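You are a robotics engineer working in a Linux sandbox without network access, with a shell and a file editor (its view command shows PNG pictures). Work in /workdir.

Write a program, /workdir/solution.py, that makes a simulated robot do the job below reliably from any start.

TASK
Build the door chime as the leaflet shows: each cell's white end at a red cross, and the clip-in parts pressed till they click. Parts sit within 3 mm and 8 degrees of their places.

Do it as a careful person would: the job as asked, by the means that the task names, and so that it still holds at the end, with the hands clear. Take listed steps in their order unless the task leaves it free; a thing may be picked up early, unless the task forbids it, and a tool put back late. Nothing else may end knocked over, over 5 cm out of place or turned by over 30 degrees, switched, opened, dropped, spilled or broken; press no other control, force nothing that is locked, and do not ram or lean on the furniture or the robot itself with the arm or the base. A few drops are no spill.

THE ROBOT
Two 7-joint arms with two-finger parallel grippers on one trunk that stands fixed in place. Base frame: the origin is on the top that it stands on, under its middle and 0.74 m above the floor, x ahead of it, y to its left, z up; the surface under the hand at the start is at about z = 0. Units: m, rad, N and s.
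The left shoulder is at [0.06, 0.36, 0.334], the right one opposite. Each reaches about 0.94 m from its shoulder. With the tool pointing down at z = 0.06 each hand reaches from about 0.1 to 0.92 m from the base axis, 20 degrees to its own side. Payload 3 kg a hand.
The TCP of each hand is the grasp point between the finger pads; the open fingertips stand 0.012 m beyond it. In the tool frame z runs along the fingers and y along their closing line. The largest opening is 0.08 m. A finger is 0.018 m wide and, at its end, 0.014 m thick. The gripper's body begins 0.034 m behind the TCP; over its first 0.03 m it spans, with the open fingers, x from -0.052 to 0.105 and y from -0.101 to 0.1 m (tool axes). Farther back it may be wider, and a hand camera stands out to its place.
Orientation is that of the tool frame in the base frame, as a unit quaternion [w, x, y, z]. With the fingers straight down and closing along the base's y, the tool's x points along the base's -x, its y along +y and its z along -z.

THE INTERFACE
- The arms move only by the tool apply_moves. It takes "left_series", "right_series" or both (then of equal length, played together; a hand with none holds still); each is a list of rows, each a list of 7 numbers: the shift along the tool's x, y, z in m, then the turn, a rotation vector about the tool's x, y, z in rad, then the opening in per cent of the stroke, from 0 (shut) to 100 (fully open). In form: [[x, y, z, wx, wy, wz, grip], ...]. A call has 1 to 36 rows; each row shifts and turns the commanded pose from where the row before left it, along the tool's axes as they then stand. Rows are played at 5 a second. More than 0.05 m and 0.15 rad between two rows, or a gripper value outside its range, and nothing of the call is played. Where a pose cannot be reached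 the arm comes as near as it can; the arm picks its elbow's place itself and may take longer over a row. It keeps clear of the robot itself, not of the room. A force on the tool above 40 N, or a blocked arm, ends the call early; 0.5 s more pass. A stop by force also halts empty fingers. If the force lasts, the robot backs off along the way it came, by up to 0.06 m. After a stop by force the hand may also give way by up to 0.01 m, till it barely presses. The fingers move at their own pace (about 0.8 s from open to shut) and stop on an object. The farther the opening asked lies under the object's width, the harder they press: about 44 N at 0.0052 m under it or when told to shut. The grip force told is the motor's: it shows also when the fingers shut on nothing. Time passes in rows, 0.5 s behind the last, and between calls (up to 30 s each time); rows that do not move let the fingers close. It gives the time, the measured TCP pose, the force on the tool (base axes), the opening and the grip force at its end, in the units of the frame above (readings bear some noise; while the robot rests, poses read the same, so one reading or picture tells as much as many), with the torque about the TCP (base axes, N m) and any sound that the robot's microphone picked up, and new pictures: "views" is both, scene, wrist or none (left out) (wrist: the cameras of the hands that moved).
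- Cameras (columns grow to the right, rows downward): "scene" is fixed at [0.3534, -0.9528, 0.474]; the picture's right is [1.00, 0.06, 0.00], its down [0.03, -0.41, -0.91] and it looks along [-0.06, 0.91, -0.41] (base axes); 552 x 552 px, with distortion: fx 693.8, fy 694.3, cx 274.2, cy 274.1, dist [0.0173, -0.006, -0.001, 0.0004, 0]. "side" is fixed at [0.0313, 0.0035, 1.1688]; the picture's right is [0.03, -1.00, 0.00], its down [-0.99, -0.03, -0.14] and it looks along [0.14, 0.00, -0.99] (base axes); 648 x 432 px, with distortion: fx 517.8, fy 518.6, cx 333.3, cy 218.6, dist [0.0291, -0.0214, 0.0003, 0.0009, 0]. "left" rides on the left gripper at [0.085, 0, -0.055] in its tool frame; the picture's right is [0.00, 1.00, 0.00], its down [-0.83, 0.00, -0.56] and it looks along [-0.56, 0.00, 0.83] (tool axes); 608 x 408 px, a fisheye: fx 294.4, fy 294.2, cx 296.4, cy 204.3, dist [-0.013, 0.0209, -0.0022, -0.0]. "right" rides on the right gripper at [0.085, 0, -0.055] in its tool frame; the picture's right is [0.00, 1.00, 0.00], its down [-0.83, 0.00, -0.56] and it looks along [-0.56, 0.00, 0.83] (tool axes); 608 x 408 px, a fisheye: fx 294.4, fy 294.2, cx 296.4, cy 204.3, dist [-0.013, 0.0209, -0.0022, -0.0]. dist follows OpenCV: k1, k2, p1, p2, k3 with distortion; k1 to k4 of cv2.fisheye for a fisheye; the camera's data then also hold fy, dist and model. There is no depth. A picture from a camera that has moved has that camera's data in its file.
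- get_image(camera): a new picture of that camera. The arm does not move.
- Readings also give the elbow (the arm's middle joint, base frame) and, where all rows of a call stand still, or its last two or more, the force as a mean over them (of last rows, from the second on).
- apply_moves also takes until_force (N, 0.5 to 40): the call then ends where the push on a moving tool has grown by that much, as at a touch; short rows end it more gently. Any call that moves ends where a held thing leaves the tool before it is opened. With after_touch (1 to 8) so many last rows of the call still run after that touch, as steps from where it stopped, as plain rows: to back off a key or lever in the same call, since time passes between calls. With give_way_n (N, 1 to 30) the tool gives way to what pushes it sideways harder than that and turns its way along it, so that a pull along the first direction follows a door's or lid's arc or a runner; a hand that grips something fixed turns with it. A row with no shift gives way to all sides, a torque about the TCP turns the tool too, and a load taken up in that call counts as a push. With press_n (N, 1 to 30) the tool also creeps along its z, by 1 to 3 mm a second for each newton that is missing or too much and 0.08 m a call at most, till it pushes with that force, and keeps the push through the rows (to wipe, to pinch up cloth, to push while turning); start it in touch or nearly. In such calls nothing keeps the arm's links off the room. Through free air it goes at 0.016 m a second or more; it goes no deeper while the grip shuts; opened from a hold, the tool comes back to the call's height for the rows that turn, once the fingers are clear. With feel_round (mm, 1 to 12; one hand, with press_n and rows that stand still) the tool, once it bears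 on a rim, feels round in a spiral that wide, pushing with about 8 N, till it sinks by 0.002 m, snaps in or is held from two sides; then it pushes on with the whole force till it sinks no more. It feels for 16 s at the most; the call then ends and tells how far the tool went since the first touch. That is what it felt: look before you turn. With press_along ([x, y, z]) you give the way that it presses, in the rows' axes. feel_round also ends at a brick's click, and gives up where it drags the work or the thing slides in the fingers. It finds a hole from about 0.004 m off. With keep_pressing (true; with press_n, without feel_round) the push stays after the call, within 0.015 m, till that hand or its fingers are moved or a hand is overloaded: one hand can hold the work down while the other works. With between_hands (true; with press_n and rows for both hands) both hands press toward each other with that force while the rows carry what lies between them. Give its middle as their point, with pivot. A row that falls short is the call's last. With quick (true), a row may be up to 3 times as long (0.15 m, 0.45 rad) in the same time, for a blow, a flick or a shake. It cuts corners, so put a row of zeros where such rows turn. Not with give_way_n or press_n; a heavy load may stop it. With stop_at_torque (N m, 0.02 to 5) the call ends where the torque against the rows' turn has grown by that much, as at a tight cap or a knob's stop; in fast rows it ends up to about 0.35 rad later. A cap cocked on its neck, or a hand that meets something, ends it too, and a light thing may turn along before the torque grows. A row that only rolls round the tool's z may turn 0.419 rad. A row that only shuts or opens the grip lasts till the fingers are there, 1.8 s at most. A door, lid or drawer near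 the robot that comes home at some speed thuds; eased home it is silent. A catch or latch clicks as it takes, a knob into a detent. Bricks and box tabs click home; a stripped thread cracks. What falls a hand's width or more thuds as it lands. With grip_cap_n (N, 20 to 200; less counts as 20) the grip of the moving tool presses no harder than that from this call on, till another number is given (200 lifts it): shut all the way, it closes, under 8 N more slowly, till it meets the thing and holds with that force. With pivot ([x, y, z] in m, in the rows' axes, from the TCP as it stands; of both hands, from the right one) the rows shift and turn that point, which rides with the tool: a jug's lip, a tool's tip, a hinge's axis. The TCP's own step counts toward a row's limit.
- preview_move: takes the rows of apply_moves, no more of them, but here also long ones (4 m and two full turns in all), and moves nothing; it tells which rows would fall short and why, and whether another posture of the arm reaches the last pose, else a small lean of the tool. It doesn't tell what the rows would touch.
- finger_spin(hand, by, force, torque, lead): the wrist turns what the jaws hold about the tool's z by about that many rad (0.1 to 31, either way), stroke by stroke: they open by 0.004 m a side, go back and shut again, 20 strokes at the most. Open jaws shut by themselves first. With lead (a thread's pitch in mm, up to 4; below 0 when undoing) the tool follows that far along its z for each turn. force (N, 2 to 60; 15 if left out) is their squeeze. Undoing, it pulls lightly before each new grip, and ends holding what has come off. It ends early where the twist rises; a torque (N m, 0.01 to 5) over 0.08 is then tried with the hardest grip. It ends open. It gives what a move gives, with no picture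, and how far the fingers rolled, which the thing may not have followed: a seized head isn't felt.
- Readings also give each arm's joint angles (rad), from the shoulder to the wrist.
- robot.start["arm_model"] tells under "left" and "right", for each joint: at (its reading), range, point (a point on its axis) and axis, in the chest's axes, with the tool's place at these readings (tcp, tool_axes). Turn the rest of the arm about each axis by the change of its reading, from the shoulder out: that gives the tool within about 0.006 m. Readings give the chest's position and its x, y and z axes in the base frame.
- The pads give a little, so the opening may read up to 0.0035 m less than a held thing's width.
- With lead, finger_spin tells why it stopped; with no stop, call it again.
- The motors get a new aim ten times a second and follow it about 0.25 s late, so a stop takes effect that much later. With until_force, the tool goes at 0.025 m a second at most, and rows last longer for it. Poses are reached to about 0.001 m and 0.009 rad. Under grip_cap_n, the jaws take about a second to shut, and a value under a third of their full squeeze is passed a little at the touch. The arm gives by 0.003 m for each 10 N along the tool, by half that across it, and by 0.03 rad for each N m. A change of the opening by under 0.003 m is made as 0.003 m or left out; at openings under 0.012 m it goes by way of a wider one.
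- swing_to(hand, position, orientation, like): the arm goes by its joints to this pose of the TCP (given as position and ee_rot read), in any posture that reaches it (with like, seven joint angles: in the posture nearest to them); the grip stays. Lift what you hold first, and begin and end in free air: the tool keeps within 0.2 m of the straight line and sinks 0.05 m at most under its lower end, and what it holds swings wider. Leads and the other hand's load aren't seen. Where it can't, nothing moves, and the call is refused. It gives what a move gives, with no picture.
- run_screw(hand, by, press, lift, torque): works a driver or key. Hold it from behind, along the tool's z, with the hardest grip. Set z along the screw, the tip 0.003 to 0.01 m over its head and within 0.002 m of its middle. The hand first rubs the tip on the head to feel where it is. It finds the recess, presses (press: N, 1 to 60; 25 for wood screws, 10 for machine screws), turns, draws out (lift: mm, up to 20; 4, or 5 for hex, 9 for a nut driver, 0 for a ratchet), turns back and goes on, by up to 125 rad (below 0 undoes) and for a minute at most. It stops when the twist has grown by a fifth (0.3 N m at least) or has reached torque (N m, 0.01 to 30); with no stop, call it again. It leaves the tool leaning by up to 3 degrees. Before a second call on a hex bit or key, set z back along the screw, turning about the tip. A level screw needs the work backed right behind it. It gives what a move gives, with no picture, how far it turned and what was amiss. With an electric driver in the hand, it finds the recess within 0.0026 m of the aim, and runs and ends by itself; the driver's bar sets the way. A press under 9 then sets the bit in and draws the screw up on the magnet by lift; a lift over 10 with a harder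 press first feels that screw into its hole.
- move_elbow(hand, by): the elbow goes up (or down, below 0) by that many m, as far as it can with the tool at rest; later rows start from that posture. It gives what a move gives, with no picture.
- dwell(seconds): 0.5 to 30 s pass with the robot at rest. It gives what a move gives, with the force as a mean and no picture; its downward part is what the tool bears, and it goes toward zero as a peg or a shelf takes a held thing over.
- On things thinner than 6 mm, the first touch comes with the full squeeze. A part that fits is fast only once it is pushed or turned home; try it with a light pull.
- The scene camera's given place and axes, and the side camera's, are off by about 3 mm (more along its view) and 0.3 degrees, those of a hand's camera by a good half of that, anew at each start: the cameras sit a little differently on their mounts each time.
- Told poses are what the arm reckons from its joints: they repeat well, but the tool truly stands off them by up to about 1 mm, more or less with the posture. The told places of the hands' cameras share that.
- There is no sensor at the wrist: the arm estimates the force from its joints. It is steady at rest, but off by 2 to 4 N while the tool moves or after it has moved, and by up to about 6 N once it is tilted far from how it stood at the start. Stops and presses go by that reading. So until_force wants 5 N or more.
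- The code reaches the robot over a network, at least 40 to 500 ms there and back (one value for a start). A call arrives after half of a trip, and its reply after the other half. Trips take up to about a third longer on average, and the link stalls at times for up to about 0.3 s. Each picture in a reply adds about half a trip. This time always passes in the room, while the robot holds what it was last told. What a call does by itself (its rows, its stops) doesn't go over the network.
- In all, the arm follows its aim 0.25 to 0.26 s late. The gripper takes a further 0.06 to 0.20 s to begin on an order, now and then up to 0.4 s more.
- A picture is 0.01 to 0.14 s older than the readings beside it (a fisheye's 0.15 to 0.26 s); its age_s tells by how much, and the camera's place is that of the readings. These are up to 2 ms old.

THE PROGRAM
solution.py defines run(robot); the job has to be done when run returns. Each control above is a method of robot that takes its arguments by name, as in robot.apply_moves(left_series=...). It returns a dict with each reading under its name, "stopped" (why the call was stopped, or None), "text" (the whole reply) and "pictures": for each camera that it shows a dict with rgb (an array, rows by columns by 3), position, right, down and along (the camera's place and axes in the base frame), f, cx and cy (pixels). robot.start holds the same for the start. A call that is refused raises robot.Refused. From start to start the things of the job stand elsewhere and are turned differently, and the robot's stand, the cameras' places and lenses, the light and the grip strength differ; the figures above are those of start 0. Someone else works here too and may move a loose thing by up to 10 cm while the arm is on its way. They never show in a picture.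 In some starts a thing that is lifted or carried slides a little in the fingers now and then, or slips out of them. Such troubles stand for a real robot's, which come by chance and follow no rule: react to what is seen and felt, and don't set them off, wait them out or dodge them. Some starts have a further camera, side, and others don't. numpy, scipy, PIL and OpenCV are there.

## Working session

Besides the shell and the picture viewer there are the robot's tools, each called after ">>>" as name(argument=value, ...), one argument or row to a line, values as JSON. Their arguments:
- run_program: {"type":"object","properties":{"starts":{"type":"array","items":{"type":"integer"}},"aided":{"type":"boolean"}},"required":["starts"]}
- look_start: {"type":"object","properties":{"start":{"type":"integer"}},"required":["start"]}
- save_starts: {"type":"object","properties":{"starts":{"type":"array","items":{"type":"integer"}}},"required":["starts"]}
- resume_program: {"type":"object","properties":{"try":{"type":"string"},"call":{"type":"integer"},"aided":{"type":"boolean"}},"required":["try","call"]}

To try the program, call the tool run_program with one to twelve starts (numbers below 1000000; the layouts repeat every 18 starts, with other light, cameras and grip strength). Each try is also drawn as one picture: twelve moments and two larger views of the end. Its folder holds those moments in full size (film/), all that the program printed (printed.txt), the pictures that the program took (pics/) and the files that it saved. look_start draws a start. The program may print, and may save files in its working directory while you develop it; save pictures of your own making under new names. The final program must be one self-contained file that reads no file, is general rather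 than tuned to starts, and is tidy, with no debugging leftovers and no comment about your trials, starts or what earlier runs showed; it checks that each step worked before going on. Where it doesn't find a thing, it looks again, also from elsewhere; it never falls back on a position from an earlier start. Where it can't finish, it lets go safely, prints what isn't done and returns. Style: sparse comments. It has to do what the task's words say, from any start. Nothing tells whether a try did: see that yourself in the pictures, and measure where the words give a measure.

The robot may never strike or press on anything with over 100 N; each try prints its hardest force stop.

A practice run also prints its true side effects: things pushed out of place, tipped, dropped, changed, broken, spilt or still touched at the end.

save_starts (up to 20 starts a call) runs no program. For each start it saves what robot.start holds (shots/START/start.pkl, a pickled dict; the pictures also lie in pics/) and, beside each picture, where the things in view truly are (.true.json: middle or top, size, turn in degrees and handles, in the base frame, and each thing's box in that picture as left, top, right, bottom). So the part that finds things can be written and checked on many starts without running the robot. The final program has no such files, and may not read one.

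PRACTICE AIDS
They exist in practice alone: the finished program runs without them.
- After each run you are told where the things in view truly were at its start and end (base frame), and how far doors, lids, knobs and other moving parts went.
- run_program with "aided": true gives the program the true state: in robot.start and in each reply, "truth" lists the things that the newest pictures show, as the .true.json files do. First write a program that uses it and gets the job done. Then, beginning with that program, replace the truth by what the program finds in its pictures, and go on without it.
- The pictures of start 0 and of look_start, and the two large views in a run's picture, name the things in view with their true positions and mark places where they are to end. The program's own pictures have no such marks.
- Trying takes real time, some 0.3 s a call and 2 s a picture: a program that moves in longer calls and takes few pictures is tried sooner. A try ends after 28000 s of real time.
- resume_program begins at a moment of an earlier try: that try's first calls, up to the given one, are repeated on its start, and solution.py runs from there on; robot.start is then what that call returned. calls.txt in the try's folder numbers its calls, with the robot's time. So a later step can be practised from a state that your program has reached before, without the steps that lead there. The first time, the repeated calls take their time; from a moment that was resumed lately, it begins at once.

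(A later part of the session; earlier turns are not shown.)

```bash
cd /workdir && cat > /tmp/e2.py <<'EOF'
from ed import sub
s=open('src/c_view.py').read(); i=s.index('\n\ndef bar_end('); open('src/c_view.py','w').write(s[:i])
# ---- identify: prior on the up axis, askew penalty
sub('c_wfind.py','''def identify(views, kind, place, others, floor=0.0, sigma=ON_TABLE, rests=None):
    """Tries every way in which the part can lie at that place; the last view leads."""''','''def identify(views, kind, place, others, floor=0.0, sigma=ON_TABLE, before=None):
    """Tries every way in which the part can lie at that place; the last view leads. A tie goes to how it lay before."""''')
sub('c_wfind.py','for up in rests or kind.rests:','for up in kind.rests:')
sub('c_wfind.py','''        return None
    best = max(sightings''','''        return None
    for sighting in sightings:
        sighting.worth *= 1.03 if before is not None and sighting.pose[2, :3] @ before[2, :3] > 0.9 else 1
    best = max(sightings''')
sub('c_wfind.py','''        self.match, self.worth, self.lead = gain / max(area, 1e-9), gain * (1 + self.quality), 1.0
''','''        self.match, self.lead = gain / max(area, 1e-9), 1.0
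        self.worth = gain * (1 + self.quality) * (0.9 if sigma is ASKEW else 1)
''')
sub('h_bench.py','''                    sighting = identify(views, kind, place + sight * (floor + 0.015 - place[2]) / sight[2], self.scene(without), floor, sigma)
''','''                    middle = place + sight * (floor + 0.015 - place[2]) / sight[2]
                    sighting = identify(views, kind, middle, self.scene(without), floor, sigma, without and without.pose)
''')
sub('h_bench.py','''            if sighting:
                self.loose.append(Part(sighting.kind''','''            if sighting and (paint in [kind.paint for kind in self.missing()] or (sighting.sigma is ON_TABLE and sighting.quality > 0.7)):
                self.loose.append(Part(sighting.kind''')
sub('h_bench.py','''    """A loose part. checked: seen from close by; sigma: how its pose may vary; in_hand: its pose in the holding tool's frame."""''','''    """A loose part. checked: seen from close by; sigma: how its pose may vary.

    in_hand: its pose in the holding tool's frame; shown: that pose as the hand's camera last had it."""''')
sub('h_bench.py','''        self.checked, self.in_hand, self.setbacks = False, None, 0''','''        self.checked, self.in_hand, self.shown, self.setbacks = False, None, None, 0''')
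# ---- plate
sub('c_xchart.py','''def find_leaflet(views):''','''def find_moved_plate(view, pose):
    """The pose near the given one at which the plate's outline holds the most white, with the least white round it."""
    chart = Chart(pose, 0.28, 2 * MM)

    def outline(white):
        return 1.6 * chart.over(white, about(120), about(92)) - chart.over(white, about(134), about(103))
    return chart.search([averaged(*gather([view], [view.paints == WHITE], chart.points))], outline, np.arange(-60, 61, 3))[1]


def find_leaflet(views):''')
s=open('src/j_work.py').read()
a=s.index('    def follow_plate('); b=s.index('    def search(')
s=s[:a]+'''    def follow_plate(self, view, far=False):
        """The plate lies loose on its mat, so it is measured anew, with the parts that sit in it."""
        riders = [(kind.shape, seat) for kind, seat in self.seated if kind not in BARS]
        others = self.scene()[1 + len(riders):]
        for attempt in range(2 + far):
            pose = self.plate if attempt < 2 else find_moved_plate(view, self.plate)
            sigma, reaches = (ON_TABLE, (24, 12, 6, 3, 2)) if attempt else (NEARLY_STILL, (5, 3, 2))
            for _ in range(4):
                last, (pose, quality) = pose, fit([view], PLATE, pose, others, sigma, reaches, riders=riders)
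                if gap(last, pose)[0] < MM:
                    break
            note('plate', step_between(self.plate, pose), quality)
            if quality > 0.4:
                self.plate = frame((*pose[:2, 3], PLATE_TOP), yawed(np.arctan2(pose[1, 0], pose[0, 0])))
                return
        raise Trouble("the back plate is not where it was")

    def look_again(self, place):
        """Takes in what has changed round a place where something went wrong."""
        view = self.look(place * [1, 1, 0], WIDE)
        if np.linalg.norm((place - self.plate[:3, 3])[:2]) < 0.13:
            self.follow_plate(view, far=True)
        self.notice([view], anything=True)

'''+s[b:]
a=s.index('IN_FINGERS = '); b=s.index('class Builder')
s=s[:a]+'''IN_FINGERS = (2 * MM, 0.5 * MM, FIXED, FIXED, FIXED, 0.004)
PUSHES = (15, 26, 37, 40)
NEARLY_HOME, ON_RIM = 2.5 * MM, 4.5 * MM
RETRIES = np.array([(0, 0, 0), (0, 0, 0), (-1.4, 0, 0), (1.4, 0, 0), (0, -1.4, 0), (0, 1.4, 0)]) * MM


'''+s[b:]
a=s.index("        arm.opening = 0.0\n        view = arm.glide([arm.pose], look=exactly)"); b=s.index('    def let_go(')
s=s[:a]+'''        arm.opening = 0.0
        view = arm.glide([arm.pose], look=exactly and part.kind not in BARS)
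        note('width', arm.width - grip.width)
        if not max(grip.width - 4 * MM, 0.5 * MM) < arm.width < grip.width + 1.5 * MM:
            arm.rise(RISE, grip.opening)
            raise Trouble(f"the fingers did not get the {part.kind.name}")
        self.loose.remove(part)
        arm.held = part
        part.in_hand = part.shown = inverse(squared(part.kind, inverse(part.pose) @ arm.pose, grip.across))
        if view:
            self.check_hold(part, view, 2 * MM)
        arm.rise(RISE)

    def check_hold(self, part, view, play):
        """Makes sure that the held part shows between the pads where it showed last."""
        pose, quality = fit([view], part.kind.shape, view.tool @ part.in_hand, self.scene(part), IN_FINGERS, (8, 4, 2), view.tool[:3, :3])
        last, part.shown = part.shown, inverse(view.tool) @ pose
        note('hold', step_between(last, part.shown), quality)
        if quality < 0.45 - 0.1 * part.setbacks or gap(last, part.shown)[0] > play + 0.5 * MM * part.setbacks:
            raise Trouble(f"the {part.kind.name} has slid in the fingers")

'''+s[b:]
a=s.index("        if arm.pose[2, 3] - goal[2, 3] > 12 * MM:"); b=s.index('    def set_down(')
s=s[:a]+'''        as_planned = arm.pose[2, 3] - goal[2, 3] < 3 * MM
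        if arm.pose[2, 3] - goal[2, 3] > 12 * MM or (part.kind in BARS and not as_planned):
            raise Trouble(f"the {part.kind.name} met something on its way down")
        self.let_go(arm, opening)
        part.pose, part.sigma, part.checked = levelled(part.kind, part.pose, pose), ON_TABLE, as_planned

    def push(self, arm, kind, home, forces, limit):
        """Pushes down ever harder till the part clicks, is down, or proves to stand higher than the limit.

        home: the tool's pose once all is in. Tells how far above that the tool is."""
        arm.clicked = False
        for force in forces:
            depth = force / 2500
            arm.lower(shifted(home, -depth * EZ), force, depth + 7 * MM if force < PUSHES[-1] else 0.0)
            height = arm.pose[2, 3] - home[2, 3]
            note('push', force, step_between(home, arm.pose), arm.clicked)
            if arm.clicked or not (-3 if kind.clips else 1.2) * MM < height < limit:
                break
        return height

    def insert(self, arm, move):
        """Takes the held part down into its seat; tells how far above home it is then."""
        part, kind = arm.held, arm.held.kind
        view = self.carry(arm, shifted(move.pose, kind.let_go * EZ))
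        for offset in RETRIES:
            if kind not in BARS:
                self.check_hold(part, view, MM)
            self.follow_plate(view)
            home = self.plate @ move.seat @ inverse(part.in_hand) @ frame(offset)
            if kind.let_go:
                arm.lower(shifted(home, kind.let_go * EZ), 7, 6 * MM)
                note('bar down', step_between(home, arm.pose))
                height = arm.pose[2, 3] - home[2, 3]
            else:
                height = self.push(arm, kind, home, PUSHES[:1 if move.seat[2, 2] < 0.999 else 3], NEARLY_HOME)
            if height < max(ON_RIM, kind.let_go + 3 * MM):
                return height
            view = arm.rise(0.02, look=True)
        raise Trouble(f"the {kind.name} does not go into its place")

    def reach_in(self, tools):
        """Brings shut fingers over one of the tool poses, which are in the plate's frame; gives the arm, and that pose in the room."""
        hand = hand_boxes(0.0)
        for arm in self.arms_for(self.plate[:3, 3]):
            room = self.room(arm, planning=True)
            for tool in sorted(tools, key=lambda tool: gap(arm.pose, self.plate @ tool)[1]):
                near = shifted(self.plate @ tool, 3 * MM * EZ)
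                if room.tool_gaps(near[None], hand)[0] > 0.5 * MM and entries(room, near, 0.03, hand):
                    arm.opening = 0.0
                    self.follow_plate(self.go(arm, near, 0.03))
                    return arm, self.plate @ tool
        raise Trouble("no hand gets at the part in the plate")

    def press(self, kind, spot):
        """Presses on a part's top with shut fingers; tells how far above home it is then."""
        arm, tool = self.reach_in([spot @ frame((kind.top + FINGERTIP) * EZ, yawed(yaw, DOWN)) for yaw in YAWS[::3]])
        height = self.push(arm, kind, tool, PUSHES[:3 + kind.clips], ON_RIM + MM * kind.clips)
        arm.rise(0.03)
        return 0.0 if arm.clicked else height

    def nudge(self, kind, seat, side):
        """Pushes one end of a bar, which lies on its stop, back to where it belongs."""
        beyond = (side * (kind.body[0] + 0.024), 0, kind.top - 5 * MM + FINGERTIP)
        arm, tool = self.reach_in([seat @ frame(beyond, yawed(yaw, DOWN)) for yaw in (0, np.pi)])
        arm.lower(tool)
        start = arm.pose
        arm.play(line(start, shifted(tool, -0.0147 * side * (self.plate @ seat)[:3, 0]), 0.002), until_force=7)
        note('nudge', side, step_between(tool, start), step_between(tool, arm.pose))
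        arm.glide(line(arm.pose, start))
        arm.rise(0.03)

    def press_home(self, kind, seat):
        """Presses a part, or a bar at both mounts; tells how far from home it is at worst."""
        if kind not in BARS:
            return self.press(kind, seat)
        for _ in range(3):
            heights = {side: self.press(kind, seat @ frame(side * 0.047 * EX)) for side in (1, -1)}
            if max(heights.values()) < NEARLY_HOME:
                break
            self.nudge(kind, seat, max(heights, key=heights.get))
        return max(heights.values(), key=abs)

    def settle(self, part, place, home=False):
        """Counts a part that stands in its seat as fitted, once it is pressed home."""
        seat = min((place @ twin for twin in part.kind.twins), key=lambda seat: gap(self.plate @ seat, part.pose)[1])
        self.loose.remove(part)
        self.seated.append((part.kind, seat))
        height = 0.0
        try:
            height = 0.0 if home else self.press_home(part.kind, seat)
            if abs(height) > NEARLY_HOME:
                raise Trouble(f"the {part.kind.name} is not home")
        except Trouble:
            self.seated.pop()
            self.loose.append(part)
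            part.pose, part.sigma, part.checked = self.plate @ seat, ASKEW, part.kind in BARS and height > -NEARLY_HOME
            raise

    def in_seat(self, part, place):
        pose, play = self.plate @ place, (15 if part.kind in BARS else 3) * MM
        return np.linalg.norm(part.centre - apply(pose, part.kind.centre)) < play and turn_between(part.kind, pose, part.pose) < 8 * DEG

'''+s[b:]
open('src/j_work.py','w').write(s)
sub('j_work.py','''        for pose in itertools.chain([part.pose] * (part.sigma is ON_TABLE), itertools.islice(places, 0, 30, 12)):''','''        back = [part.pose @ frame(aside * MM * EY) for aside in ((0, 1.5, -1.5, 3, -3) if part.kind in BARS else (0,))]
        for pose in itertools.chain(back * (part.sigma is ON_TABLE), itertools.islice(places, 0, 30, 12)):''')
sub('j_work.py','''            home = self.insert(move.arm, move)
            self.let_go(move.arm, move.grip.width + 4 * MM)
            self.settle(part, place, home)
''','''            height = self.insert(move.arm, move)
            view = self.let_go(move.arm, move.grip.width + 4 * MM, look=kind is CELL)
            if view and not (self.locate(view, part) and self.in_seat(part, place)):
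                raise Trouble("the cell does not lie as it should")
            self.settle(part, place, move.arm.clicked if kind.clips else abs(height) < 1.2 * MM)
''')
sub('j_work.py','''                        self.notice([self.look(self.last_aim[1][:3, 3] * [1, 1, 0], WIDE)], anything=True)''','''                        self.look_again(self.last_aim[1][:3, 3])''')
sub('g_grips.py',' A bar is taken so that one end lies under the camera.',' A bar is taken so that the camera sees its near end.')
EOF
python /tmp/e2.py && ./build.sh exp/log.py && python -m pyflakes solution.py 2>/dev/null | head; cat fk.sh; (./fk.sh /tmp/fk1.out "4 - 0" "7 - 0" > /dev/null 2>&1 &)
```

```text
2083 solution.py
#!/bin/bash
# fk.sh OUT "args1" "args2" ... : runs the stand-in, two at a time
out=$1; shift; cd /workdir; printf '%s\n' "$@" | xargs -P ${J:-2} -I{} sh -c 'python -u fake.py {} 2>&1 | sed "s/^/[{}] /"' > $out
```

```bash
cd /workdir && cat > /tmp/e3.py <<'EOF'
from ed import sub
sub('j_work.py','''                break
        return height

    def insert''','''                break
        return 0.0 if arm.clicked else height

    def insert''')
sub('j_work.py','''        arm.rise(0.03)
        return 0.0 if arm.clicked else height
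''','''        arm.rise(0.03)
        return height
''')
sub('j_work.py','''            part.pose, part.sigma, part.checked = self.plate @ seat, ASKEW, part.kind in BARS and height > -NEARLY_HOME
''','''            part.pose, part.sigma = self.plate @ seat, ASKEW
            part.checked, part.jammed = part.kind in BARS and height > -NEARLY_HOME, part.kind not in BARS and height > NEARLY_HOME
''')
sub('j_work.py','''        pose, play = self.plate @ place, (15 if part.kind in BARS else 3) * MM
        return np.linalg.norm(part.centre - apply(pose, part.kind.centre)) < play and turn_between(part.kind, pose, part.pose) < 8 * DEG
''','''        pose, play = self.plate @ place, (15 if part.kind in BARS else 3) * MM
        offset = (part.centre - apply(pose, part.kind.centre)) * [1, 1, 0.5]
        return np.linalg.norm(offset) < play and turn_between(part.kind, pose, part.pose) < 8 * DEG
''')
sub('j_work.py','''        if self.in_seat(part, place):
            self.settle''','''        if self.in_seat(part, place) and not part.jammed:
            self.settle''')
sub('j_work.py','''        arm.held = part
''','''        arm.held, part.jammed = part, False
''')
sub('h_bench.py','''    """A loose part. checked: seen from close by; sigma: how its pose may vary.
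''','''    """A loose part. checked: seen from close by; sigma: how its pose may vary; jammed: it stands too high in its seat.
''')
sub('h_bench.py','''        self.checked, self.in_hand, self.shown, self.setbacks = False, None, None, 0''','''        self.checked, self.jammed, self.setbacks = False, False, 0
        self.in_hand = self.shown = None''')
EOF
python /tmp/e3.py && ./build.sh exp/log.py; sleep 200; cat /tmp/fk1.out
```

```text
2086 solution.py
[4 - 0] the long resonator is not where it was; trying again
[4 - 0] the short resonator is not where it was; trying again
[4 - 0] The door chime is built.
[4 - 0] RESULT 4 - 0 seated 14 clock 1087 real 151 {'again': 2, '[v': 122}
[7 - 0] the short resonator is not where it was; trying again
[7 - 0] The door chime is built.
[7 - 0] RESULT 7 - 0 seated 14 clock 1093 real 155 {'again': 1, '[v': 117}
```

```bash
cd /workdir && grep -B8 -A10 "PRINT the" /tmp/fk/4-0/log.txt | grep -v "real " | cut -c1-170 | head -70; grep -A14 "move short tone" /tmp/fk/4-0/log.txt | cut -c1-150;  (./fk.sh /tmp/fk2.out "3 msd 0" "8 msd 0" "0 msd 0" "2 msd 0" > /dev/null 2>&1 &)
```

```text
 460.5 at part [-0.0 0.0 0.0 mm | -0.0 -0.0 0.0 deg]
 460.5       FAKE grasp long resonator pad 0.92
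 462.1 width -0.000658
 468.7 put [0.0 0.0 0.0 mm | 0.0 -0.0 -0.0 deg]
 470.9 move long resonator left (450.0 540.0 10.1 mm) (0 1 0) -> (441.5 525.3 42.0 mm) (1 0 0) False
 473.7 locate [-0.5 0.5 0.0 mm | 0.0 -0.0 0.4 deg] 0.46
 473.7 PRINT the long resonator is not where it was; trying again
 487.0 inspect long resonator <long resonator (0 1 0) 0.91 0.457 0.122 False>
 487.0 move long resonator left (449.7 540.1 10.1 mm) (0 1 0) -> (441.5 525.3 42.0 mm) (1 0 0) False
 493.2 locate [-0.0 0.3 0.0 mm | 0.0 0.0 0.0 deg] 0.934
 496.5 at part [0.0 -0.0 -0.0 mm | -0.0 0.0 0.0 deg]
 496.5       FAKE grasp long resonator pad 0.84
 498.1 width -0.00138
--
 602.2 at part [0.0 -0.0 0.0 mm | 0.0 -0.0 0.0 deg]
 602.2       FAKE grasp short resonator pad 1.00
 603.8 width -0.00187
 610.6 put [0.0 -0.0 0.0 mm | 0.0 -0.0 0.0 deg]
 612.8 move short resonator left (450.0 540.0 10.1 mm) (0 1 0) -> (450.0 540.0 0.0 mm) (0 0 1) False
 618.0 locate [0.0 0.5 0.0 mm | 0.0 -0.0 -0.3 deg] 0.4
 618.0 PRINT the short resonator is not where it was; trying again
 631.7 inspect short resonator <short resonator (0 1 0) 0.768 0.412 0.15 False>
 631.7 move short resonator left (450.1 540.1 10.1 mm) (0 1 0) -> (450.0 540.0 0.0 mm) (0 0 1) False
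 638.2 locate [0.0 -0.2 0.0 mm | 0.0 -0.0 -0.1 deg] 1
 641.3 at part [-0.0 0.0 0.0 mm | 0.0 -0.0 -0.0 deg]
 641.3       FAKE grasp short resonator pad 0.66
 642.9 width -0.00165
1039.7 move short tone bar left (499.8 305.0 19.0 mm) (0 0 1) -> (394.9 19.8 18.0 mm) (0 0 1) True
1046.7   [v118] left real 145 cpu 143
1046.7 locate [0.2 0.2 0.0 mm | 0.0 0.0 0.0 deg] 0.995
1051.2 at part [-0.0 -0.0 -0.0 mm | 0.0 -0.0 -0.0 deg]
1051.2       FAKE grasp short tone bar pad 0.45
1052.8 width -0.00185
1059.3   [v119] left real 147 cpu 145
1059.3 plate [0.1 0.1 0.2 mm | 0.0 -0.0 0.1 deg] 0.903
1063.8 bar down [0.0 0.0 6.0 mm | 0.0 -0.0 -0.0 deg]
1063.8       FAKE released in seat short tone bar seated
1067.6   [v120] left real 148 cpu 146
1067.6 plate [-0.0 -0.0 0.3 mm | 0.0 -0.0 -0.0 deg] 0.791
1067.6       FAKE touch short tone bar
1071.6    stop: force | heard: None | F [0.0, 0.0, 0.0] z 56.0 w 0.0
1071.6 push 15 [0.0 0.0 -0.3 mm | 0.0 -0.0 0.0 deg] False
```

```bash
cd /workdir && sed -i 's/    import S; return S$/    import S\n    for k in S.KIT: k.shape.bevel=0.0\n    return S/' fake.py && cat > ho.py <<'EOF'
from dev import *
st=pickle.load(open('shots/0/start.pkl','rb'))
L,R=Chain('left',st['arm_model']['left']),Chain('right',st['arm_model']['right']); N=Boxes.around([])
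hand=hand_boxes(.04)
def best(ch,T,other,back):
    room=Room(ch,N,N,N,other,False); q=ch.postures(T)
    if not len(q): return None
    p,c=trace(room,q,line(T,T@frame(-back*EZ)),hand); ok=c==c.max()
    sc=np.minimum(ch.slack(q),ch.slack(p[:,-1]))-np.maximum(twist(q)+.4,0)-10*(~ok); i=sc.argmax()
    return q[i],ch.slack(q[i]),twist(q[i]),room.arm_gaps(q[i][None],hand)[0,1],room.tool_gaps(T[None],hand)[0],int((sc>.2).sum())
park=R.links(np.array([-.9,-.45,0,-2.2,0,1.75,0]))
for yaw in (0,180,30,-30,150,-150,90,-90):
  for lean in (45,60,30):
    for x in (.4,):
        # giver = left
        ax=yawed(yaw*DEG); sidev=np.sign((ax@EY)@[.001,-1,0])   # tool y sign that faces the right arm
        G=frame((x,0,.28),ax@rot(sidev*lean*DEG*EX)@DOWN); 
        c=np.array([-.068,0,.0108]); z=-sidev*EY; A=np.c_[-EX,np.cross(z,-EX),z]
        G=shifted(G,G[:3,0]*.045)
        T=G@frame(c-.025*EX-.017*z,A)
        g=best(L,G,park,.08)
        r=g and best(R,T,L.links(g[0]),.1)
        if r: print(yaw,lean,'Gz',G[:3,2],'Tz',T[:3,2],'| G',g[0],np.array(g[1:]),'| R',r[0],np.array(r[1:]))
EOF
python ho.py; cat /tmp/fk2.out
```

```text
0 45 Gz [ 0.   -0.71 -0.71] Tz [ 0.    0.71 -0.71] | G [-1.04 -0.31  0.2  -2.67 -1.27  2.68  0.26] [ 0.36 -0.53  0.1   0.04 13.  ] | R [ 1.85 -0.42 -1.19 -2.54  0.71  2.77 -3.16] [ 0.48 -0.41  0.01  0.02 12.  ]
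0 60 Gz [ 0.   -0.87 -0.5 ] Tz [ 0.    0.5  -0.87] | G [-2.01 -0.78  1.15 -2.7  -1.37  3.11  0.66] [ 0.34 -0.43  0.04  0.04  0.  ] | R [ 0.94 -0.15 -0.28 -2.45  0.67  2.53 -3.  ] [ 0.59 -1.13  0.01  0.02 20.  ]
0 30 Gz [ 0.   -0.5  -0.87] Tz [ 0.    0.87 -0.5 ] | G [ 0.37 -0.7  -1.11 -2.58 -1.34  2.12  0.1 ] [ 0.46 -0.46  0.09  0.04 22.  ] | R [ 2.03 -0.86 -1.42 -2.62  0.54  3.01 -3.24] [ 0.4  -0.18  0.01  0.02  0.  ]
180 45 Gz [-0.   -0.71 -0.71] Tz [ 0.    0.71 -0.71] | G [-1.97 -0.41  1.27 -2.51 -0.74  2.81  3.16] [ 0.48 -0.33  0.12  0.04 11.  ] | R [ 0.86 -0.37 -0.06 -2.72  1.26  2.62 -0.26] [ 0.32 -0.54  0.01  0.02  5.  ]
180 60 Gz [-0.   -0.87 -0.5 ] Tz [ 0.    0.5  -0.87] | G [-2.11 -0.85  1.43 -2.59 -0.57  3.05  3.24] [ 0.4  -0.17  0.11  0.04  0.  ] | R [-0.31 -0.72  1.02 -2.61  1.3   2.09 -0.1 ] [ 0.43 -0.5   0.01  0.02 21.  ]
180 30 Gz [-0.   -0.5  -0.87] Tz [ 0.    0.87 -0.5 ] | G [-0.98 -0.1   0.28 -2.43 -0.71  2.56  3.  ] [ 0.61 -1.09  0.17  0.04 19.  ] | R [ 1.83 -0.7  -1.03 -2.75  1.4   2.98 -0.66] [ 0.29 -0.4   0.01  0.02  0.  ]
30 45 Gz [ 0.35 -0.61 -0.71] Tz [-0.35  0.61 -0.71] | G [-1.99 -0.34  0.9  -2.74 -0.91  3.44 -0.54] [ 0.27 -0.7   0.05  0.04  0.  ] | R [-0.91  0.98  1.59 -2.28 -0.28  2.35 -2.84] [ 0.75 -0.01  0.01  0.02  9.  ]
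30 60 Gz [ 0.43 -0.75 -0.5 ] Tz [-0.25  0.43 -0.87] | G [ 1.01  1.11 -1.67 -2.66  2.41  2.61  3.33] [0.32 0.61 0.1  0.04 0.  ] | R [-0.89  0.66  1.61 -2.25 -0.19  2.31 -2.84] [ 0.79  0.01  0.01  0.02 16.  ]
30 30 Gz [ 0.25 -0.43 -0.87] Tz [-0.43  0.75 -0.5 ] | G [ 0.18 -0.54 -1.14 -2.59 -1.22  2.62 -0.54] [ 0.44 -0.46  0.08  0.04 18.  ] | R [-0.92  1.15  1.54 -2.3  -0.16  2.4  -3.  ] [ 0.57 -0.06  0.01  0.02  2.  ]
-30 45 Gz [-0.35 -0.61 -0.71] Tz [ 0.35  0.61 -0.71] | G [ 0.44 -0.36 -0.98 -2.49 -1.18  1.87  0.66] [ 0.54 -0.62  0.12  0.04 17.  ] | R [ 1.74 -0.38 -0.87 -2.64  1.29  3.25 -3.16] [ 0.4  -0.51  0.01  0.02  0.  ]
-30 60 Gz [-0.43 -0.75 -0.5 ] Tz [ 0.25  0.43 -0.87] | G [ 0.76 -0.37 -1.2  -2.49 -1.37  1.63  0.83] [ 0.54 -0.4   0.1   0.04 10.  ] | R [-0.47 -0.62  1.15 -2.55  1.29  2.41 -2.84] [ 0.49 -0.45  0.01  0.02 23.  ]
-30 30 Gz [-0.25 -0.43 -0.87] Tz [ 0.43  0.75 -0.5 ] | G [ 0.59 -0.64 -1.15 -2.46 -1.16  1.81  0.58] [ 0.58 -0.45  0.12  0.04 20.  ] | R [-1.18  1.18  1.57 -2.59 -2.29  2.79 -0.5 ] [0.44 0.49 0.01 0.02 0.  ]
150 45 Gz [-0.35 -0.61 -0.71] Tz [ 0.35  0.61 -0.71] | G [ 0.87  0.95 -1.58 -2.3   0.26  2.4   2.84] [ 0.74 -0.02  0.24  0.04 11.  ] | R [ 1.81 -0.37 -0.71 -2.8   0.93  3.43  0.54] [ 0.24 -0.87  0.01  0.02  0.  ]
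150 60 Gz [-0.43 -0.75 -0.5 ] Tz [ 0.25  0.43 -0.87] | G [ 0.89  1.13 -1.54 -2.32  0.13  2.45  3.  ] [ 0.6  -0.06  0.23  0.04  2.  ] | R [-0.12 -0.64  1.08 -2.64  1.24  2.54  0.54] [ 0.4  -0.52  0.01  0.02 18.  ]
150 30 Gz [-0.25 -0.43 -0.87] Tz [ 0.43  0.75 -0.5 ] | G [ 0.85  0.63 -1.59 -2.27  0.17  2.36  2.84] [ 0.77 -0.01  0.25  0.04 17.  ] | R [-0.12 -0.67  1.13 -2.73  2.39  2.56 -0.42] [0.31 0.59 0.01 0.02 0.  ]
-150 45 Gz [ 0.35 -0.61 -0.71] Tz [-0.35  0.61 -0.71] | G [-1.97 -0.37  1.07 -2.57 -1.37  3.29  3.24] [ 0.4  -0.43  0.08  0.04  9.  ] | R [-0.72 -0.58  1.14 -2.48  1.28  1.64 -0.75] [ 0.55 -0.46  0.01  0.02 17.  ]
-150 60 Gz [ 0.43 -0.75 -0.5 ] Tz [-0.25  0.43 -0.87] | G [-2.19 -0.67  1.49 -2.8  -0.17  3.71  2.44] [ 0.01 -0.11  0.08  0.04  0.  ] | R [-0.74 -0.85  1.17 -2.45  1.25  1.59 -0.66] [ 0.59 -0.43  0.01  0.02 19.  ]
-150 30 Gz [ 0.25 -0.43 -0.87] Tz [-0.43  0.75 -0.5 ] | G [ 0.38 -0.41 -1.13 -2.53 -1.15  2.61  2.76] [ 0.51 -0.47  0.11  0.04 23.  ] | R [-0.63 -0.26  1.04 -2.5   1.27  1.7  -0.83] [ 0.54 -0.53  0.01  0.02  9.  ]
90 45 Gz [ 0.71 -0.   -0.71] Tz [-0.71  0.   -0.71] | G [-1.92 -0.14  0.91 -2.42  1.28  2.36  2.76] [ 0.62 -0.52  0.18  0.04  6.  ] | R [ 1.53  0.76 -1.17 -1.59  0.92  1.1   1.84] [ 0.24 -0.43 -0.08  0.02  0.  ]
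90 60 Gz [ 0.87 -0.   -0.5 ] Tz [-0.5   0.   -0.87] | G [ 0.32 -0.31 -1.32 -2.46  1.35  2.55  2.52] [ 0.57 -0.28  0.16  0.04  5.  ] | R [ 1.71  0.55 -1.18 -1.78  0.73  1.46  1.92] [ 0.16 -0.42 -0.05  0.02  0.  ]
90 30 Gz [ 0.5  -0.   -0.87] Tz [-0.87  0.   -0.5 ] | G [-2.06 -0.19  1.1  -2.38  0.94  2.39  3.08] [ 0.56 -0.5   0.2   0.04  5.  ] | R [-0.24  1.07  1.28 -1.53 -0.1   1.34 -3.57] [ 0.08 -0.32  0.01  0.02  0.  ]
-90 45 Gz [ 0.71  0.   -0.71] Tz [-0.71 -0.   -0.71] | G [-0.76 -0.3  -0.06 -2.66  1.26  2.58 -0.3 ] [ 0.37 -0.54  0.2   0.04 13.  ] | R [-0.44  0.48  1.12 -1.9   0.08  1.52 -0.83] [ 1.14 -0.48  0.01  0.02 21.  ]
-90 60 Gz [ 0.87  0.   -0.5 ] Tz [-0.5  -0.   -0.87] | G [ 0.25 -0.64 -1.08 -2.7   1.34  2.91 -0.63] [ 0.34 -0.46  0.13  0.04  0.  ] | R [ 1.51  0.14 -0.94 -2.04  0.38  1.65 -1.15] [ 1.   -0.66  0.01  0.02 24.  ]
-90 30 Gz [ 0.5   0.   -0.87] Tz [-0.87 -0.   -0.5 ] | G [-1.97 -0.64  1.08 -2.57  1.28  2.13 -0.14] [ 0.47 -0.52  0.17  0.04 21.  ] | R [-0.44  0.8   1.18 -1.76  0.03  1.33 -0.66] [ 0.93 -0.42  0.01  0.02 17.  ]
```

```bash
cd /workdir && cat /tmp/fk2.out; cat > /tmp/e4.py <<'EOF'
from ed import sub
sub('b_models.py','(half, 1.5, 13), (EZ, EY), (1, 30)','(half, 1.5, 13), (EY,), (1, 30)')
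sub('c_wfind.py','''        if distance < 0.65 and 0.25 * faces.min() < area''','''        if distance < 0.65 and max(faces.min() / 4, faces.max() / 25) < area''')
sub('c_wfind.py','''    def __init__(self, kind, pose, patches, others, sigma, reaches=(5, 3, 2)):
        self.kind, self.sigma = kind, sigma
''','''    def __init__(self, kind, pose, patches, others, sigma):
        self.kind, self.sigma = kind, sigma
        reaches = (12, 8, 5, 3, 2) if kind in BARS else (5, 3, 2)
''')
sub('h_bench.py','''    def distance(self, place):''','''    @property
    def on_edge(self):
        """Whether it is a bar that stands upright, as in its rack."""
        return self.kind in BARS and self.pose[2, 2] > 0.9

    def distance(self, place):''')
sub('h_bench.py','''for part in self.loose if part.kind in (CELL, *BARS)]''','''for part in self.loose if part.kind is CELL or part.on_edge]''')
sub('h_bench.py','''            return [kind for kind in (KIT if anything else self.missing()) if kind not in BARS]
        self.loose = [part for part in self.loose if part.kind in BARS or not any''','''            return [kind for kind in KIT if kind in self.missing() or (anything and kind not in BARS)]
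        self.loose = [part for part in self.loose if part.on_edge or not any''')
sub('h_bench.py','''        return [(TRAY_FLOOR * in_tray, ON_TABLE), (4 * MM, ASKEW)]''','''        return [(TRAY_FLOOR * in_tray, ON_TABLE), ((9 if kind in BARS else 4) * MM, ASKEW)]''')
sub('j_work.py','''        if kind in BARS:
            chart = Chart(''','''        if part.on_edge:
            chart = Chart(''')
sub('j_work.py','''CLOSE[1:] if part.kind in BARS else CLOSE, views))
            if part.kind in BARS:''','''CLOSE[1:] if part.kind in BARS else CLOSE, views))
            if part.on_edge:''')
sub('j_work.py','''                self.notice(views[-1:])
                self.notice_bars(views[-1:])
''','''                self.notice_bars(views[-1:])
                self.notice(views[-1:])
''')
sub('j_work.py','(part.kind in BARS and not as_planned)','(part.on_edge and not as_planned)')
sub('j_work.py','((0, 1.5, -1.5, 3, -3) if part.kind in BARS else (0,))','((0, 1.5, -1.5, 3, -3) if part.on_edge else (0,))')
sub('g_grips.py','''@functools.cache
def seat_grips(kind):''','''def edge_grips(kind, up):
    """Grips on the long edges of a bar that lies flat, near one end, with the fingertips down on the table."""
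    return [Grip(kind, frame(kind.centre + (FINGERTIP - 2.3 * MM) * up, tool_axes(across, up)) @ frame(aside * EX), across, 0.04)
            for aside in (0.062, kind.body[0] - 0.012) for across in (EZ, -EZ)]


@functools.cache
def seat_grips(kind):''')
sub('j_work.py','''    def push(self, arm, kind, home, forces, limit):''','''    def hand_over(self, part, place):
        """One hand lifts a fallen bar by its edges, and the other takes it by its faces; gives the move that is left."""
        planner, kind = Planner(self, part), part.kind
        options = [(move, grip) for move in planner.seatings(place) for grip in edge_grips(kind, up_axis(part.pose))
                   if planner.reaches(self.other(move.arm), part.pose @ grip.pose, grip.opening, 0.5 * MM)]
        if not options:
            raise Trouble(f"no hand gets at the fallen {kind.name}")
        move, grip = options[(part.setbacks - 1) % len(options)]
        giver, taker = self.other(move.arm), move.arm
        side = np.sign(giver.chain.base[1, 3])
        self.pick(giver, part, grip)
        self.go(giver, frame((0.36, 0, 0.28), rot(-side * 50 * DEG * EX) @ DOWN))
        hold = frame((0.035, 0, kind.centre[2] - kind.seat_height))
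        tool = giver.pose @ frame(apply(part.in_hand, kind.centre), np.c_[-EX, side * EZ, side * EY]) @ hold
        taker.opening = 0.03
        taker.travel(self.room(taker), tool @ frame(-0.08 * EZ))
        taker.play(line(taker.pose, tool, 0.005), until_force=10)
        note('taker', step_between(tool, taker.pose))
        if gap(taker.pose, tool)[0] < 2.5 * MM:
            taker.opening = 0.0
            taker.play([taker.pose])
        note('taker', taker.width, giver.width)
        if not 0.5 * MM < taker.width < 5 * MM:
            taker.leave(0.03)
            raise Trouble(f"the {kind.name} did not pass from hand to hand")
        giver.held, taker.held = None, part
        part.in_hand, part.sigma = inverse(frame(kind.centre, move.grip.pose[:3, :3]) @ hold), ASKEW
        giver.leave(0.05)
        return move

    def push(self, arm, kind, home, forces, limit):''')
sub('f_move.py','''    def draw_back(self):''','''    def leave(self, opening):
        """Opens the fingers and draws them back along themselves."""
        self.opening = opening
        self.glide([self.pose, *line(self.pose, self.pose @ frame(-0.09 * EZ), 0.03, ease=True)])

    def draw_back(self):''')
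s=open('src/j_work.py').read()
a=s.index("        for avoided, easy in [(shunned, True)"); b=s.index('    def install(')
s=s[:a]+'''        if kind in BARS and not part.on_edge:
            move = self.hand_over(part, place)
        else:
            move = self.plan(part, place, shunned)
            if move is None:
                return False
            note('move', kind.name, move.arm.side, part.centre, up_axis(part.pose), '->', move.pose[:3, 3], up_axis(move.pose), move.seat is not None)
            self.pick(move.arm, part, move.grip, exactly=move.seat is not None)
        if move.seat is None:
            self.put(move.arm, move.pose, move.grip.opening)
        else:
            height = self.insert(move.arm, move)
            view = self.let_go(move.arm, move.grip.width + 4 * MM, look=kind is CELL)
            if view and not (self.locate(view, part) and self.in_seat(part, place)):
                raise Trouble("the cell does not lie as it should")
            self.settle(part, place, move.arm.clicked if kind.clips else abs(height) < 1.2 * MM)
        part.setbacks -= 1
        return move.seat is not None

'''+s[b:]
s=s.replace('''    def advance(self''','''    def plan(self, part, place, shunned):
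        """The part's next move; where there is none, room is made for one."""
        for avoided, easy in [(shunned, True), (shunned, False), ((), False)][:2 + bool(shunned)]:
            planner = Planner(self, part, avoided, easy)
            move = planner.toward(place)
            if move:
                return move
        return self.make_room(part, part.centre if planner.last_moves else (self.plate @ place)[:3, 3])

    def advance(self''')
open('src/j_work.py','w').write(s)
# ---- fake
f=open('fake.py').read()
f=f.replace("p=S.Part(k,k.resting(k.rests[0],yaw,c,floor))","p=S.Part(k,k.resting(S.EZ if k in S.BARS else k.rests[0],yaw,c,floor))")
f=f.replace("p=S.Part(k,k.resting(k.rests[0],r.rng.uniform(0,6)","p=S.Part(k,k.resting(k.rests[0],r.rng.uniform(0,6)")
f=f.replace("""        S=r.S; p,r.held[k]=r.held[k],None; goal""","""        S=r.S; p,r.held[k]=r.held[k],None
        if p in r.held.values(): return
        goal""")
f=f.replace("if 'd' in r.faults and p.kind not in S.BARS and r.rng.random()<dt/70:","if ('d' in r.faults and r.rng.random()<dt/70) or ('b' in r.faults and p.kind in S.BARS and not hasattr(p,'fell')):\n                p.fell=True")
f=f.replace("        p.pose=p.kind.resting(up,yaw,c); p.state='loose'","        p.pose=p.kind.resting(up,yaw,c,S.RACK_FLOOR*(p.kind in S.BARS and up[2]>.5)); p.state='loose'")
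f=f.replace("""        if not p and 'm' in r.faults""","""        if p and 'p' in r.faults and not hasattr(r,'shoved') and np.linalg.norm((T[:3,3]-r.plate[:3,3])[:2])<.2 and T[2,3]>.09 and sum(q.state=='seated' for q in r.parts)>=r.rng.integers(4):
            r.shoved=True; new=S.nudged(r.plate,np.r_[r.rng.uniform(.02,.05),r.rng.uniform(-.06,.06),0,0,0,r.rng.normal(0,.2)]); r.log('PLATE MOVED',S.step_between(r.plate,new))
            for q in r.parts:
                if q.state=='seated': q.pose=new@S.inverse(r.plate)@q.pose
            r.plate=new
        if not p and 'm' in r.faults""")
f=f.replace("""    S.run(r)
""","""    if os.environ.get('ONLY'):
        keep=eval(os.environ['ONLY']); S.STEPS_ALL=list(S.STEPS); inst=S.Builder.install
        S.Builder.install=lambda b,kind,place: inst(b,kind,place) if [i for i,(k,p) in enumerate(S.STEPS) if p is place][0] in keep else None
    S.run(r)
""")
open('fake.py','w').write(f)
EOF
python /tmp/e4.py && ./build.sh exp/log.py && grep -n "rests\[0\]" *.py | cut -c1-120
```

```text
[8 msd 0] the terminal block is not where it was; trying again
[8 msd 0] the right arm stopped: the held thing left the tool; trying again
[8 msd 0] the cell is not where it was; trying again
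[8 msd 0] the cell is not where it was; trying again
[8 msd 0] the cell is not where it was; trying again
[8 msd 0] the cell is not where it was; trying again
[8 msd 0] the cell is not where it was; trying again
[8 msd 0] the cell is not where it was; trying again
[8 msd 0] the cell is not where it was; trying again
[8 msd 0] the cell is not where it was; trying again
[8 msd 0] Stopped, as the cell is not where it was. Not fitted: cell, strap, long resonator, short resonator, bar mount, bar mount, bar mount, bar mount, long tone bar, short tone bar.
[8 msd 0] RESULT 8 msd 0 seated 4 clock 678 real 116 {'again': 10, 'COLLISION': 1, 'FALL': 1, 'MOVED': 1, 'SLIDE': 3, '[v': 77}
2140 solution.py
fake.py:28:                q=k.resting(k.rests[0],0,c); yaw=(t['yaw']+OFF[k])*S.DEG-np.arctan2(q[1,2],q[0,2])
fake.py:29:            p=S.Part(k,k.resting(S.EZ if k in S.BARS else k.rests[0],yaw,c,floor)); p.state='loose'; parts.ap
fake.py:50:            p=S.Part(k,k.resting(k.rests[0],r.rng.uniform(0,6),r.free_spot(r.plate[:3,3],.5))); p.state='loos
plan_test.py:15:            q=p.kind.resting(p.kind.rests[0],0,t['centre']); y=np.arctan2(q[1,2],q[0,2])
plan_test.py:16:            p.pose=p.kind.resting(p.kind.rests[0],(t['yaw']+OFF[p.kind])*DEG-y,t['centre'])
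pt.py:17:                    q=p.kind.resting(p.kind.rests[0],rng.uniform(0,7),c)
t3.py:13:        ok=np.linalg.norm(c-p)<.005 and s.pose[2,:3]@k.rests[0]>.9 and (abs(e)<8 or t['name'] not in OFF)
t6.py:5:    up=k.rests[0]
```

```bash
cd /workdir && grep -v "real \|  \. " /tmp/fk/8msd0/log.txt | sed -n '/move cell/,$p' | cut -c1-190 | head -75; cat /tmp/fk2.out | tail -n +13
```

```text
 446.8 move cell right (421.9 -433.0 16.9 mm) (0 0 1) -> (316.0 -212.9 7.0 mm) (0 0 1) True
 455.1 locate [0.5 0.2 0.0 mm | 0.0 0.0 0.5 deg] 0.852
 458.4 at part [0.0 -0.0 -0.0 mm | -0.0 -0.0 -0.0 deg]
 458.4       FAKE grasp cell pad 0.36
 460.4 width -0.0008
 460.4 hold [0.2 -0.4 -0.0 mm | -0.0 -0.0 0.1 deg] 0.778
 476.4 hold [0.0 -0.0 -0.0 mm | 0.0 -0.0 -0.0 deg] 0.847
 476.4 plate [-0.0 0.1 -0.4 mm | -0.0 0.0 -0.0 deg] 0.916
 481.3    stop: force | heard: None | F [0.0, 0.0, 0.0] z 39.1 w 49.2
 481.3 push 15 [0.0 0.0 0.1 mm | 0.0 0.0 -0.0 deg] False
 481.3       FAKE released in seat cell seated
 483.9 locate [0.7 0.1 0.0 mm | 0.0 0.0 -0.1 deg] 0.814
 503.3 inspect cell <cell (0 0 1) 0.964 0.41 1 False>
 503.3 move cell right (422.2 -347.3 16.9 mm) (0 0 1) -> (273.9 -212.8 7.0 mm) (0 0 1) True
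 520.4 locate [0.1 0.5 0.0 mm | 0.0 0.0 -0.1 deg] 1
 523.5 at part [-0.0 -0.0 -0.0 mm | -0.0 -0.0 0.0 deg]
 523.5       FAKE grasp cell pad 0.36
 525.5 width -0.000642
 525.5 hold [0.3 -0.4 -0.0 mm | -0.0 -0.0 0.0 deg] 0.81
 535.3       FAKE FALL cell 0.0699
 537.7    stop: the held thing left the tool | heard: thud | F [0.0, 0.0, 0.0] z 101.9 w 0.0
 537.7     ! swing_clear raised the right arm stopped: the held thing left the tool
 537.7     noway goals 1 [-0.55, 0.42, 1.39, -2.73, 2.22, 3.66, -1.47] (273.9 -212.8 101.9 mm)
 537.7     ! travel raised the right arm stopped: the held thing left the tool
 537.7 PRINT the right arm stopped: the held thing left the tool; trying again
 549.3 inspect cell None
 549.3 PRINT the cell is not where it was; trying again
 585.1 inspect cell None
 585.1 PRINT the cell is not where it was; trying again
 599.5 inspect cell None
 599.5 PRINT the cell is not where it was; trying again
 613.8 inspect cell None
 613.8 PRINT the cell is not where it was; trying again
 628.2 inspect cell None
 628.2 PRINT the cell is not where it was; trying again
 642.4 inspect cell None
 642.4 PRINT the cell is not where it was; trying again
 656.6 inspect cell None
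 656.6 PRINT the cell is not where it was; trying again
 670.8 inspect cell None
 670.8 PRINT the cell is not where it was; trying again
 670.8 PRINT Stopped, as the cell is not where it was. Not fitted: cell, strap, long resonator, short resonator, bar mount, bar mount, bar mount, bar mount, long tone bar, short tone bar.
```

```bash
cd /workdir && sed -n '/537.7 PRINT/,/599.5/p' /tmp/fk/8msd0/log.txt | cut -c1-150 | head -30; cat > x.py <<'EOF'
from dev import *
import sys
ims=[]
for i in map(int,sys.argv[2:]):
    v=loadv(f'{sys.argv[1]}/v{i:03d}.pkl'); print(i,[(n,(p[:3,3]*1e3).round().tolist()) for n,p in v.d['loose'] if n=='cell'],v.d['plate'][:3,3]); ims.append(v.image)
save('v/a.png',grid(ims,2))
EOF
```

```text
 537.7 PRINT the right arm stopped: the held thing left the tool; trying again
 546.9   [v052] right real 97 cpu 90
 549.3   [v053] right real 98 cpu 91
 549.3 inspect cell None
 549.3 PRINT the cell is not where it was; trying again
 552.4   [v054] right real 98 cpu 91
 565.4   [v055] left real 99 cpu 92
 579.8   [v056] right real 99 cpu 92
 582.3   [v057] right real 100 cpu 93
 585.1   [v058] right real 101 cpu 93
 585.1 inspect cell None
 585.1 PRINT the cell is not where it was; trying again
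 588.1   [v059] right real 101 cpu 94
 593.6   [v060] right real 102 cpu 95
 599.5   [v061] right real 104 cpu 96
```

```bash
cd /workdir && python x.py /tmp/fk/8msd0 52 53 54 57 58 59
```

```text
52 [] [ 0.3  -0.13  0.01]
53 [('cell', [265.0, -324.0, 25.0])] [ 0.3  -0.13  0.01]
54 [] [ 0.3  -0.13  0.01]
57 [] [ 0.3  -0.13  0.01]
58 [('cell', [269.0, -323.0, 25.0])] [ 0.3  -0.13  0.01]
59 [] [ 0.3  -0.13  0.01]
```

View /workdir/v/a.png

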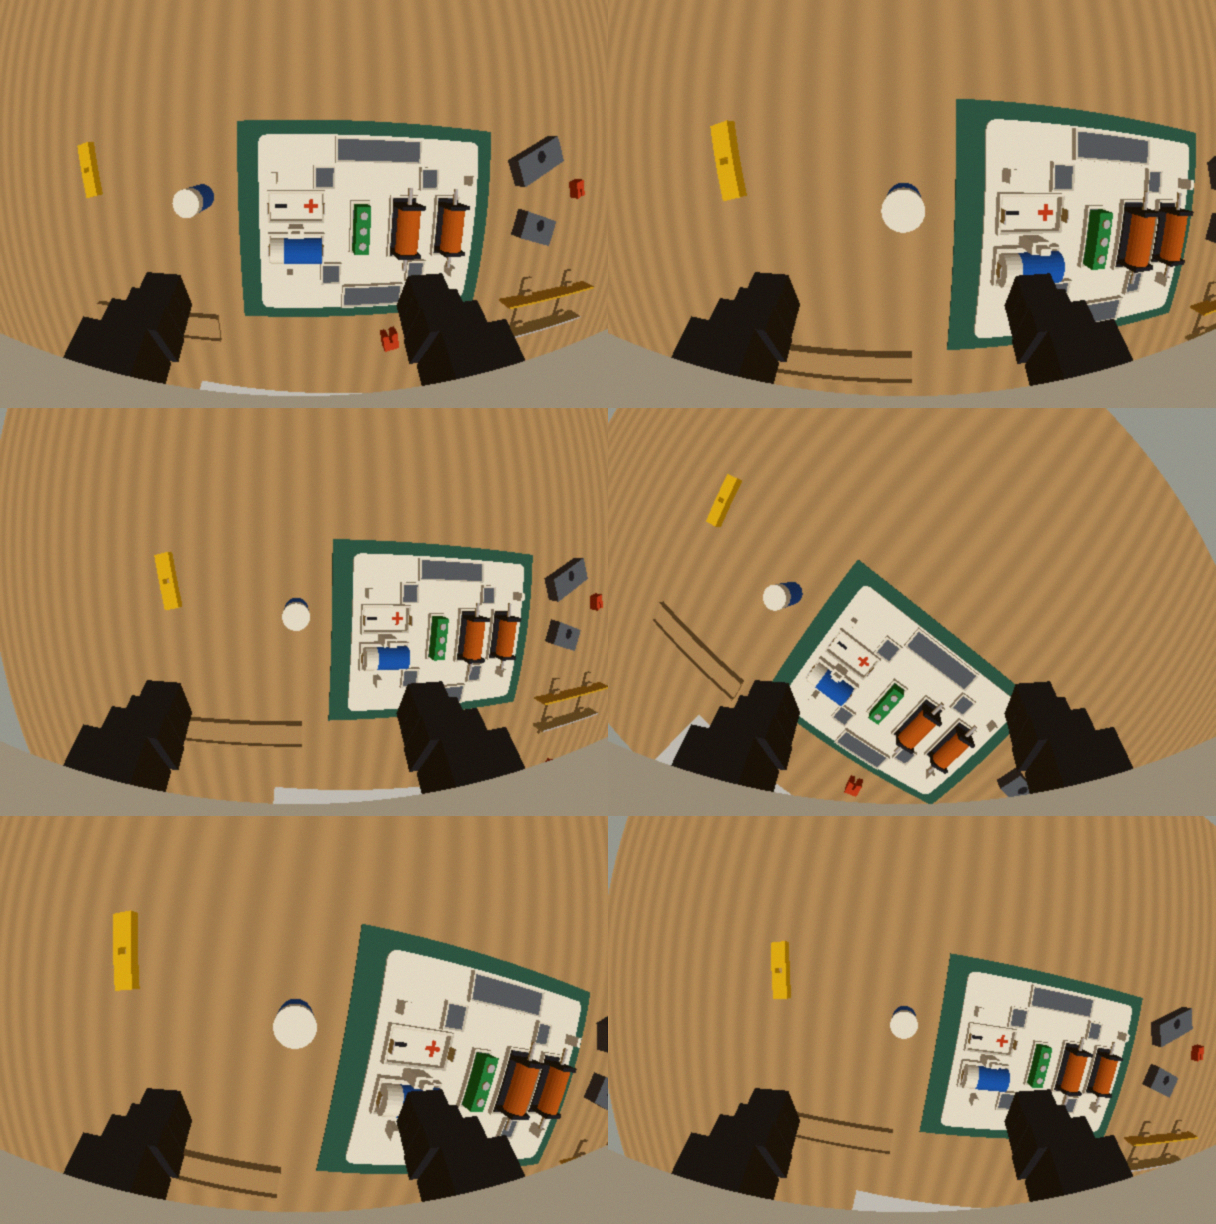

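```bash
cd /workdir && cat > /tmp/e5.py <<'EOF'
from ed import sub
sub('h_bench.py','''        return seen.mean() > 0.7 and np.linalg.norm(sights[0]) < 0.45 and np.mean(view.paints[rows, columns] == part.kind.paint) < 0.04''','''        own = np.isin(view.paints[rows, columns], part.kind.shape.paint)
        return seen.mean() > 0.7 and np.linalg.norm(sights[0]) < 0.45 and own.mean() < 0.04''')
sub('h_bench.py','''        self.last_seen = {}
''','''        self.last_seen, self.refuted = {}, []
''')
sub('h_bench.py','''                    or any(seen is view''','''                    or sum(np.linalg.norm(place - other) < 0.03 for other in self.refuted) > 1
                    or any(seen is view''')
sub('h_bench.py','''            if score > 0.35:
                self.loose.append(Part(kind, pose))''','''            if score > 0.35 and all(np.linalg.norm(apply(pose, kind.centre) - other) > 0.03 for other in self.refuted):
                self.loose.append(Part(kind, pose))''')
sub('j_work.py','''            self.last_seen[part.kind] = place
''','''            self.last_seen[part.kind] = place
            self.refuted.append(place)
''')
sub('j_work.py','''        shunned, troubles = [], 0
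''','''        shunned, troubles, self.refuted = [], 0, []
''')
EOF
python /tmp/e5.py; cat /tmp/fk2.out | tail -n +13; ps aux | grep fake.py | head; 
```

```text
agent     8062  0.0  0.0   3660  2416 ?        S    01:23   0:00 xargs -P 2 -I{} sh -c python -u fake.py {} 2>&1 | sed "s/^/[{}] /"
agent     8066  0.0  0.1   5260  4236 ?        S    01:23   0:00 sh -c python -u fake.py 3 msd 0 2>&1 | sed "s/^/[3 msd 0] /"
agent     8093  0.0  0.1   5260  4188 ?        S    01:25   0:00 sh -c python -u fake.py 0 msd 0 2>&1 | sed "s/^/[0 msd 0] /"
agent     8190  0.0  0.0   4320  2652 ?        S    01:27   0:00 grep fake.py
```

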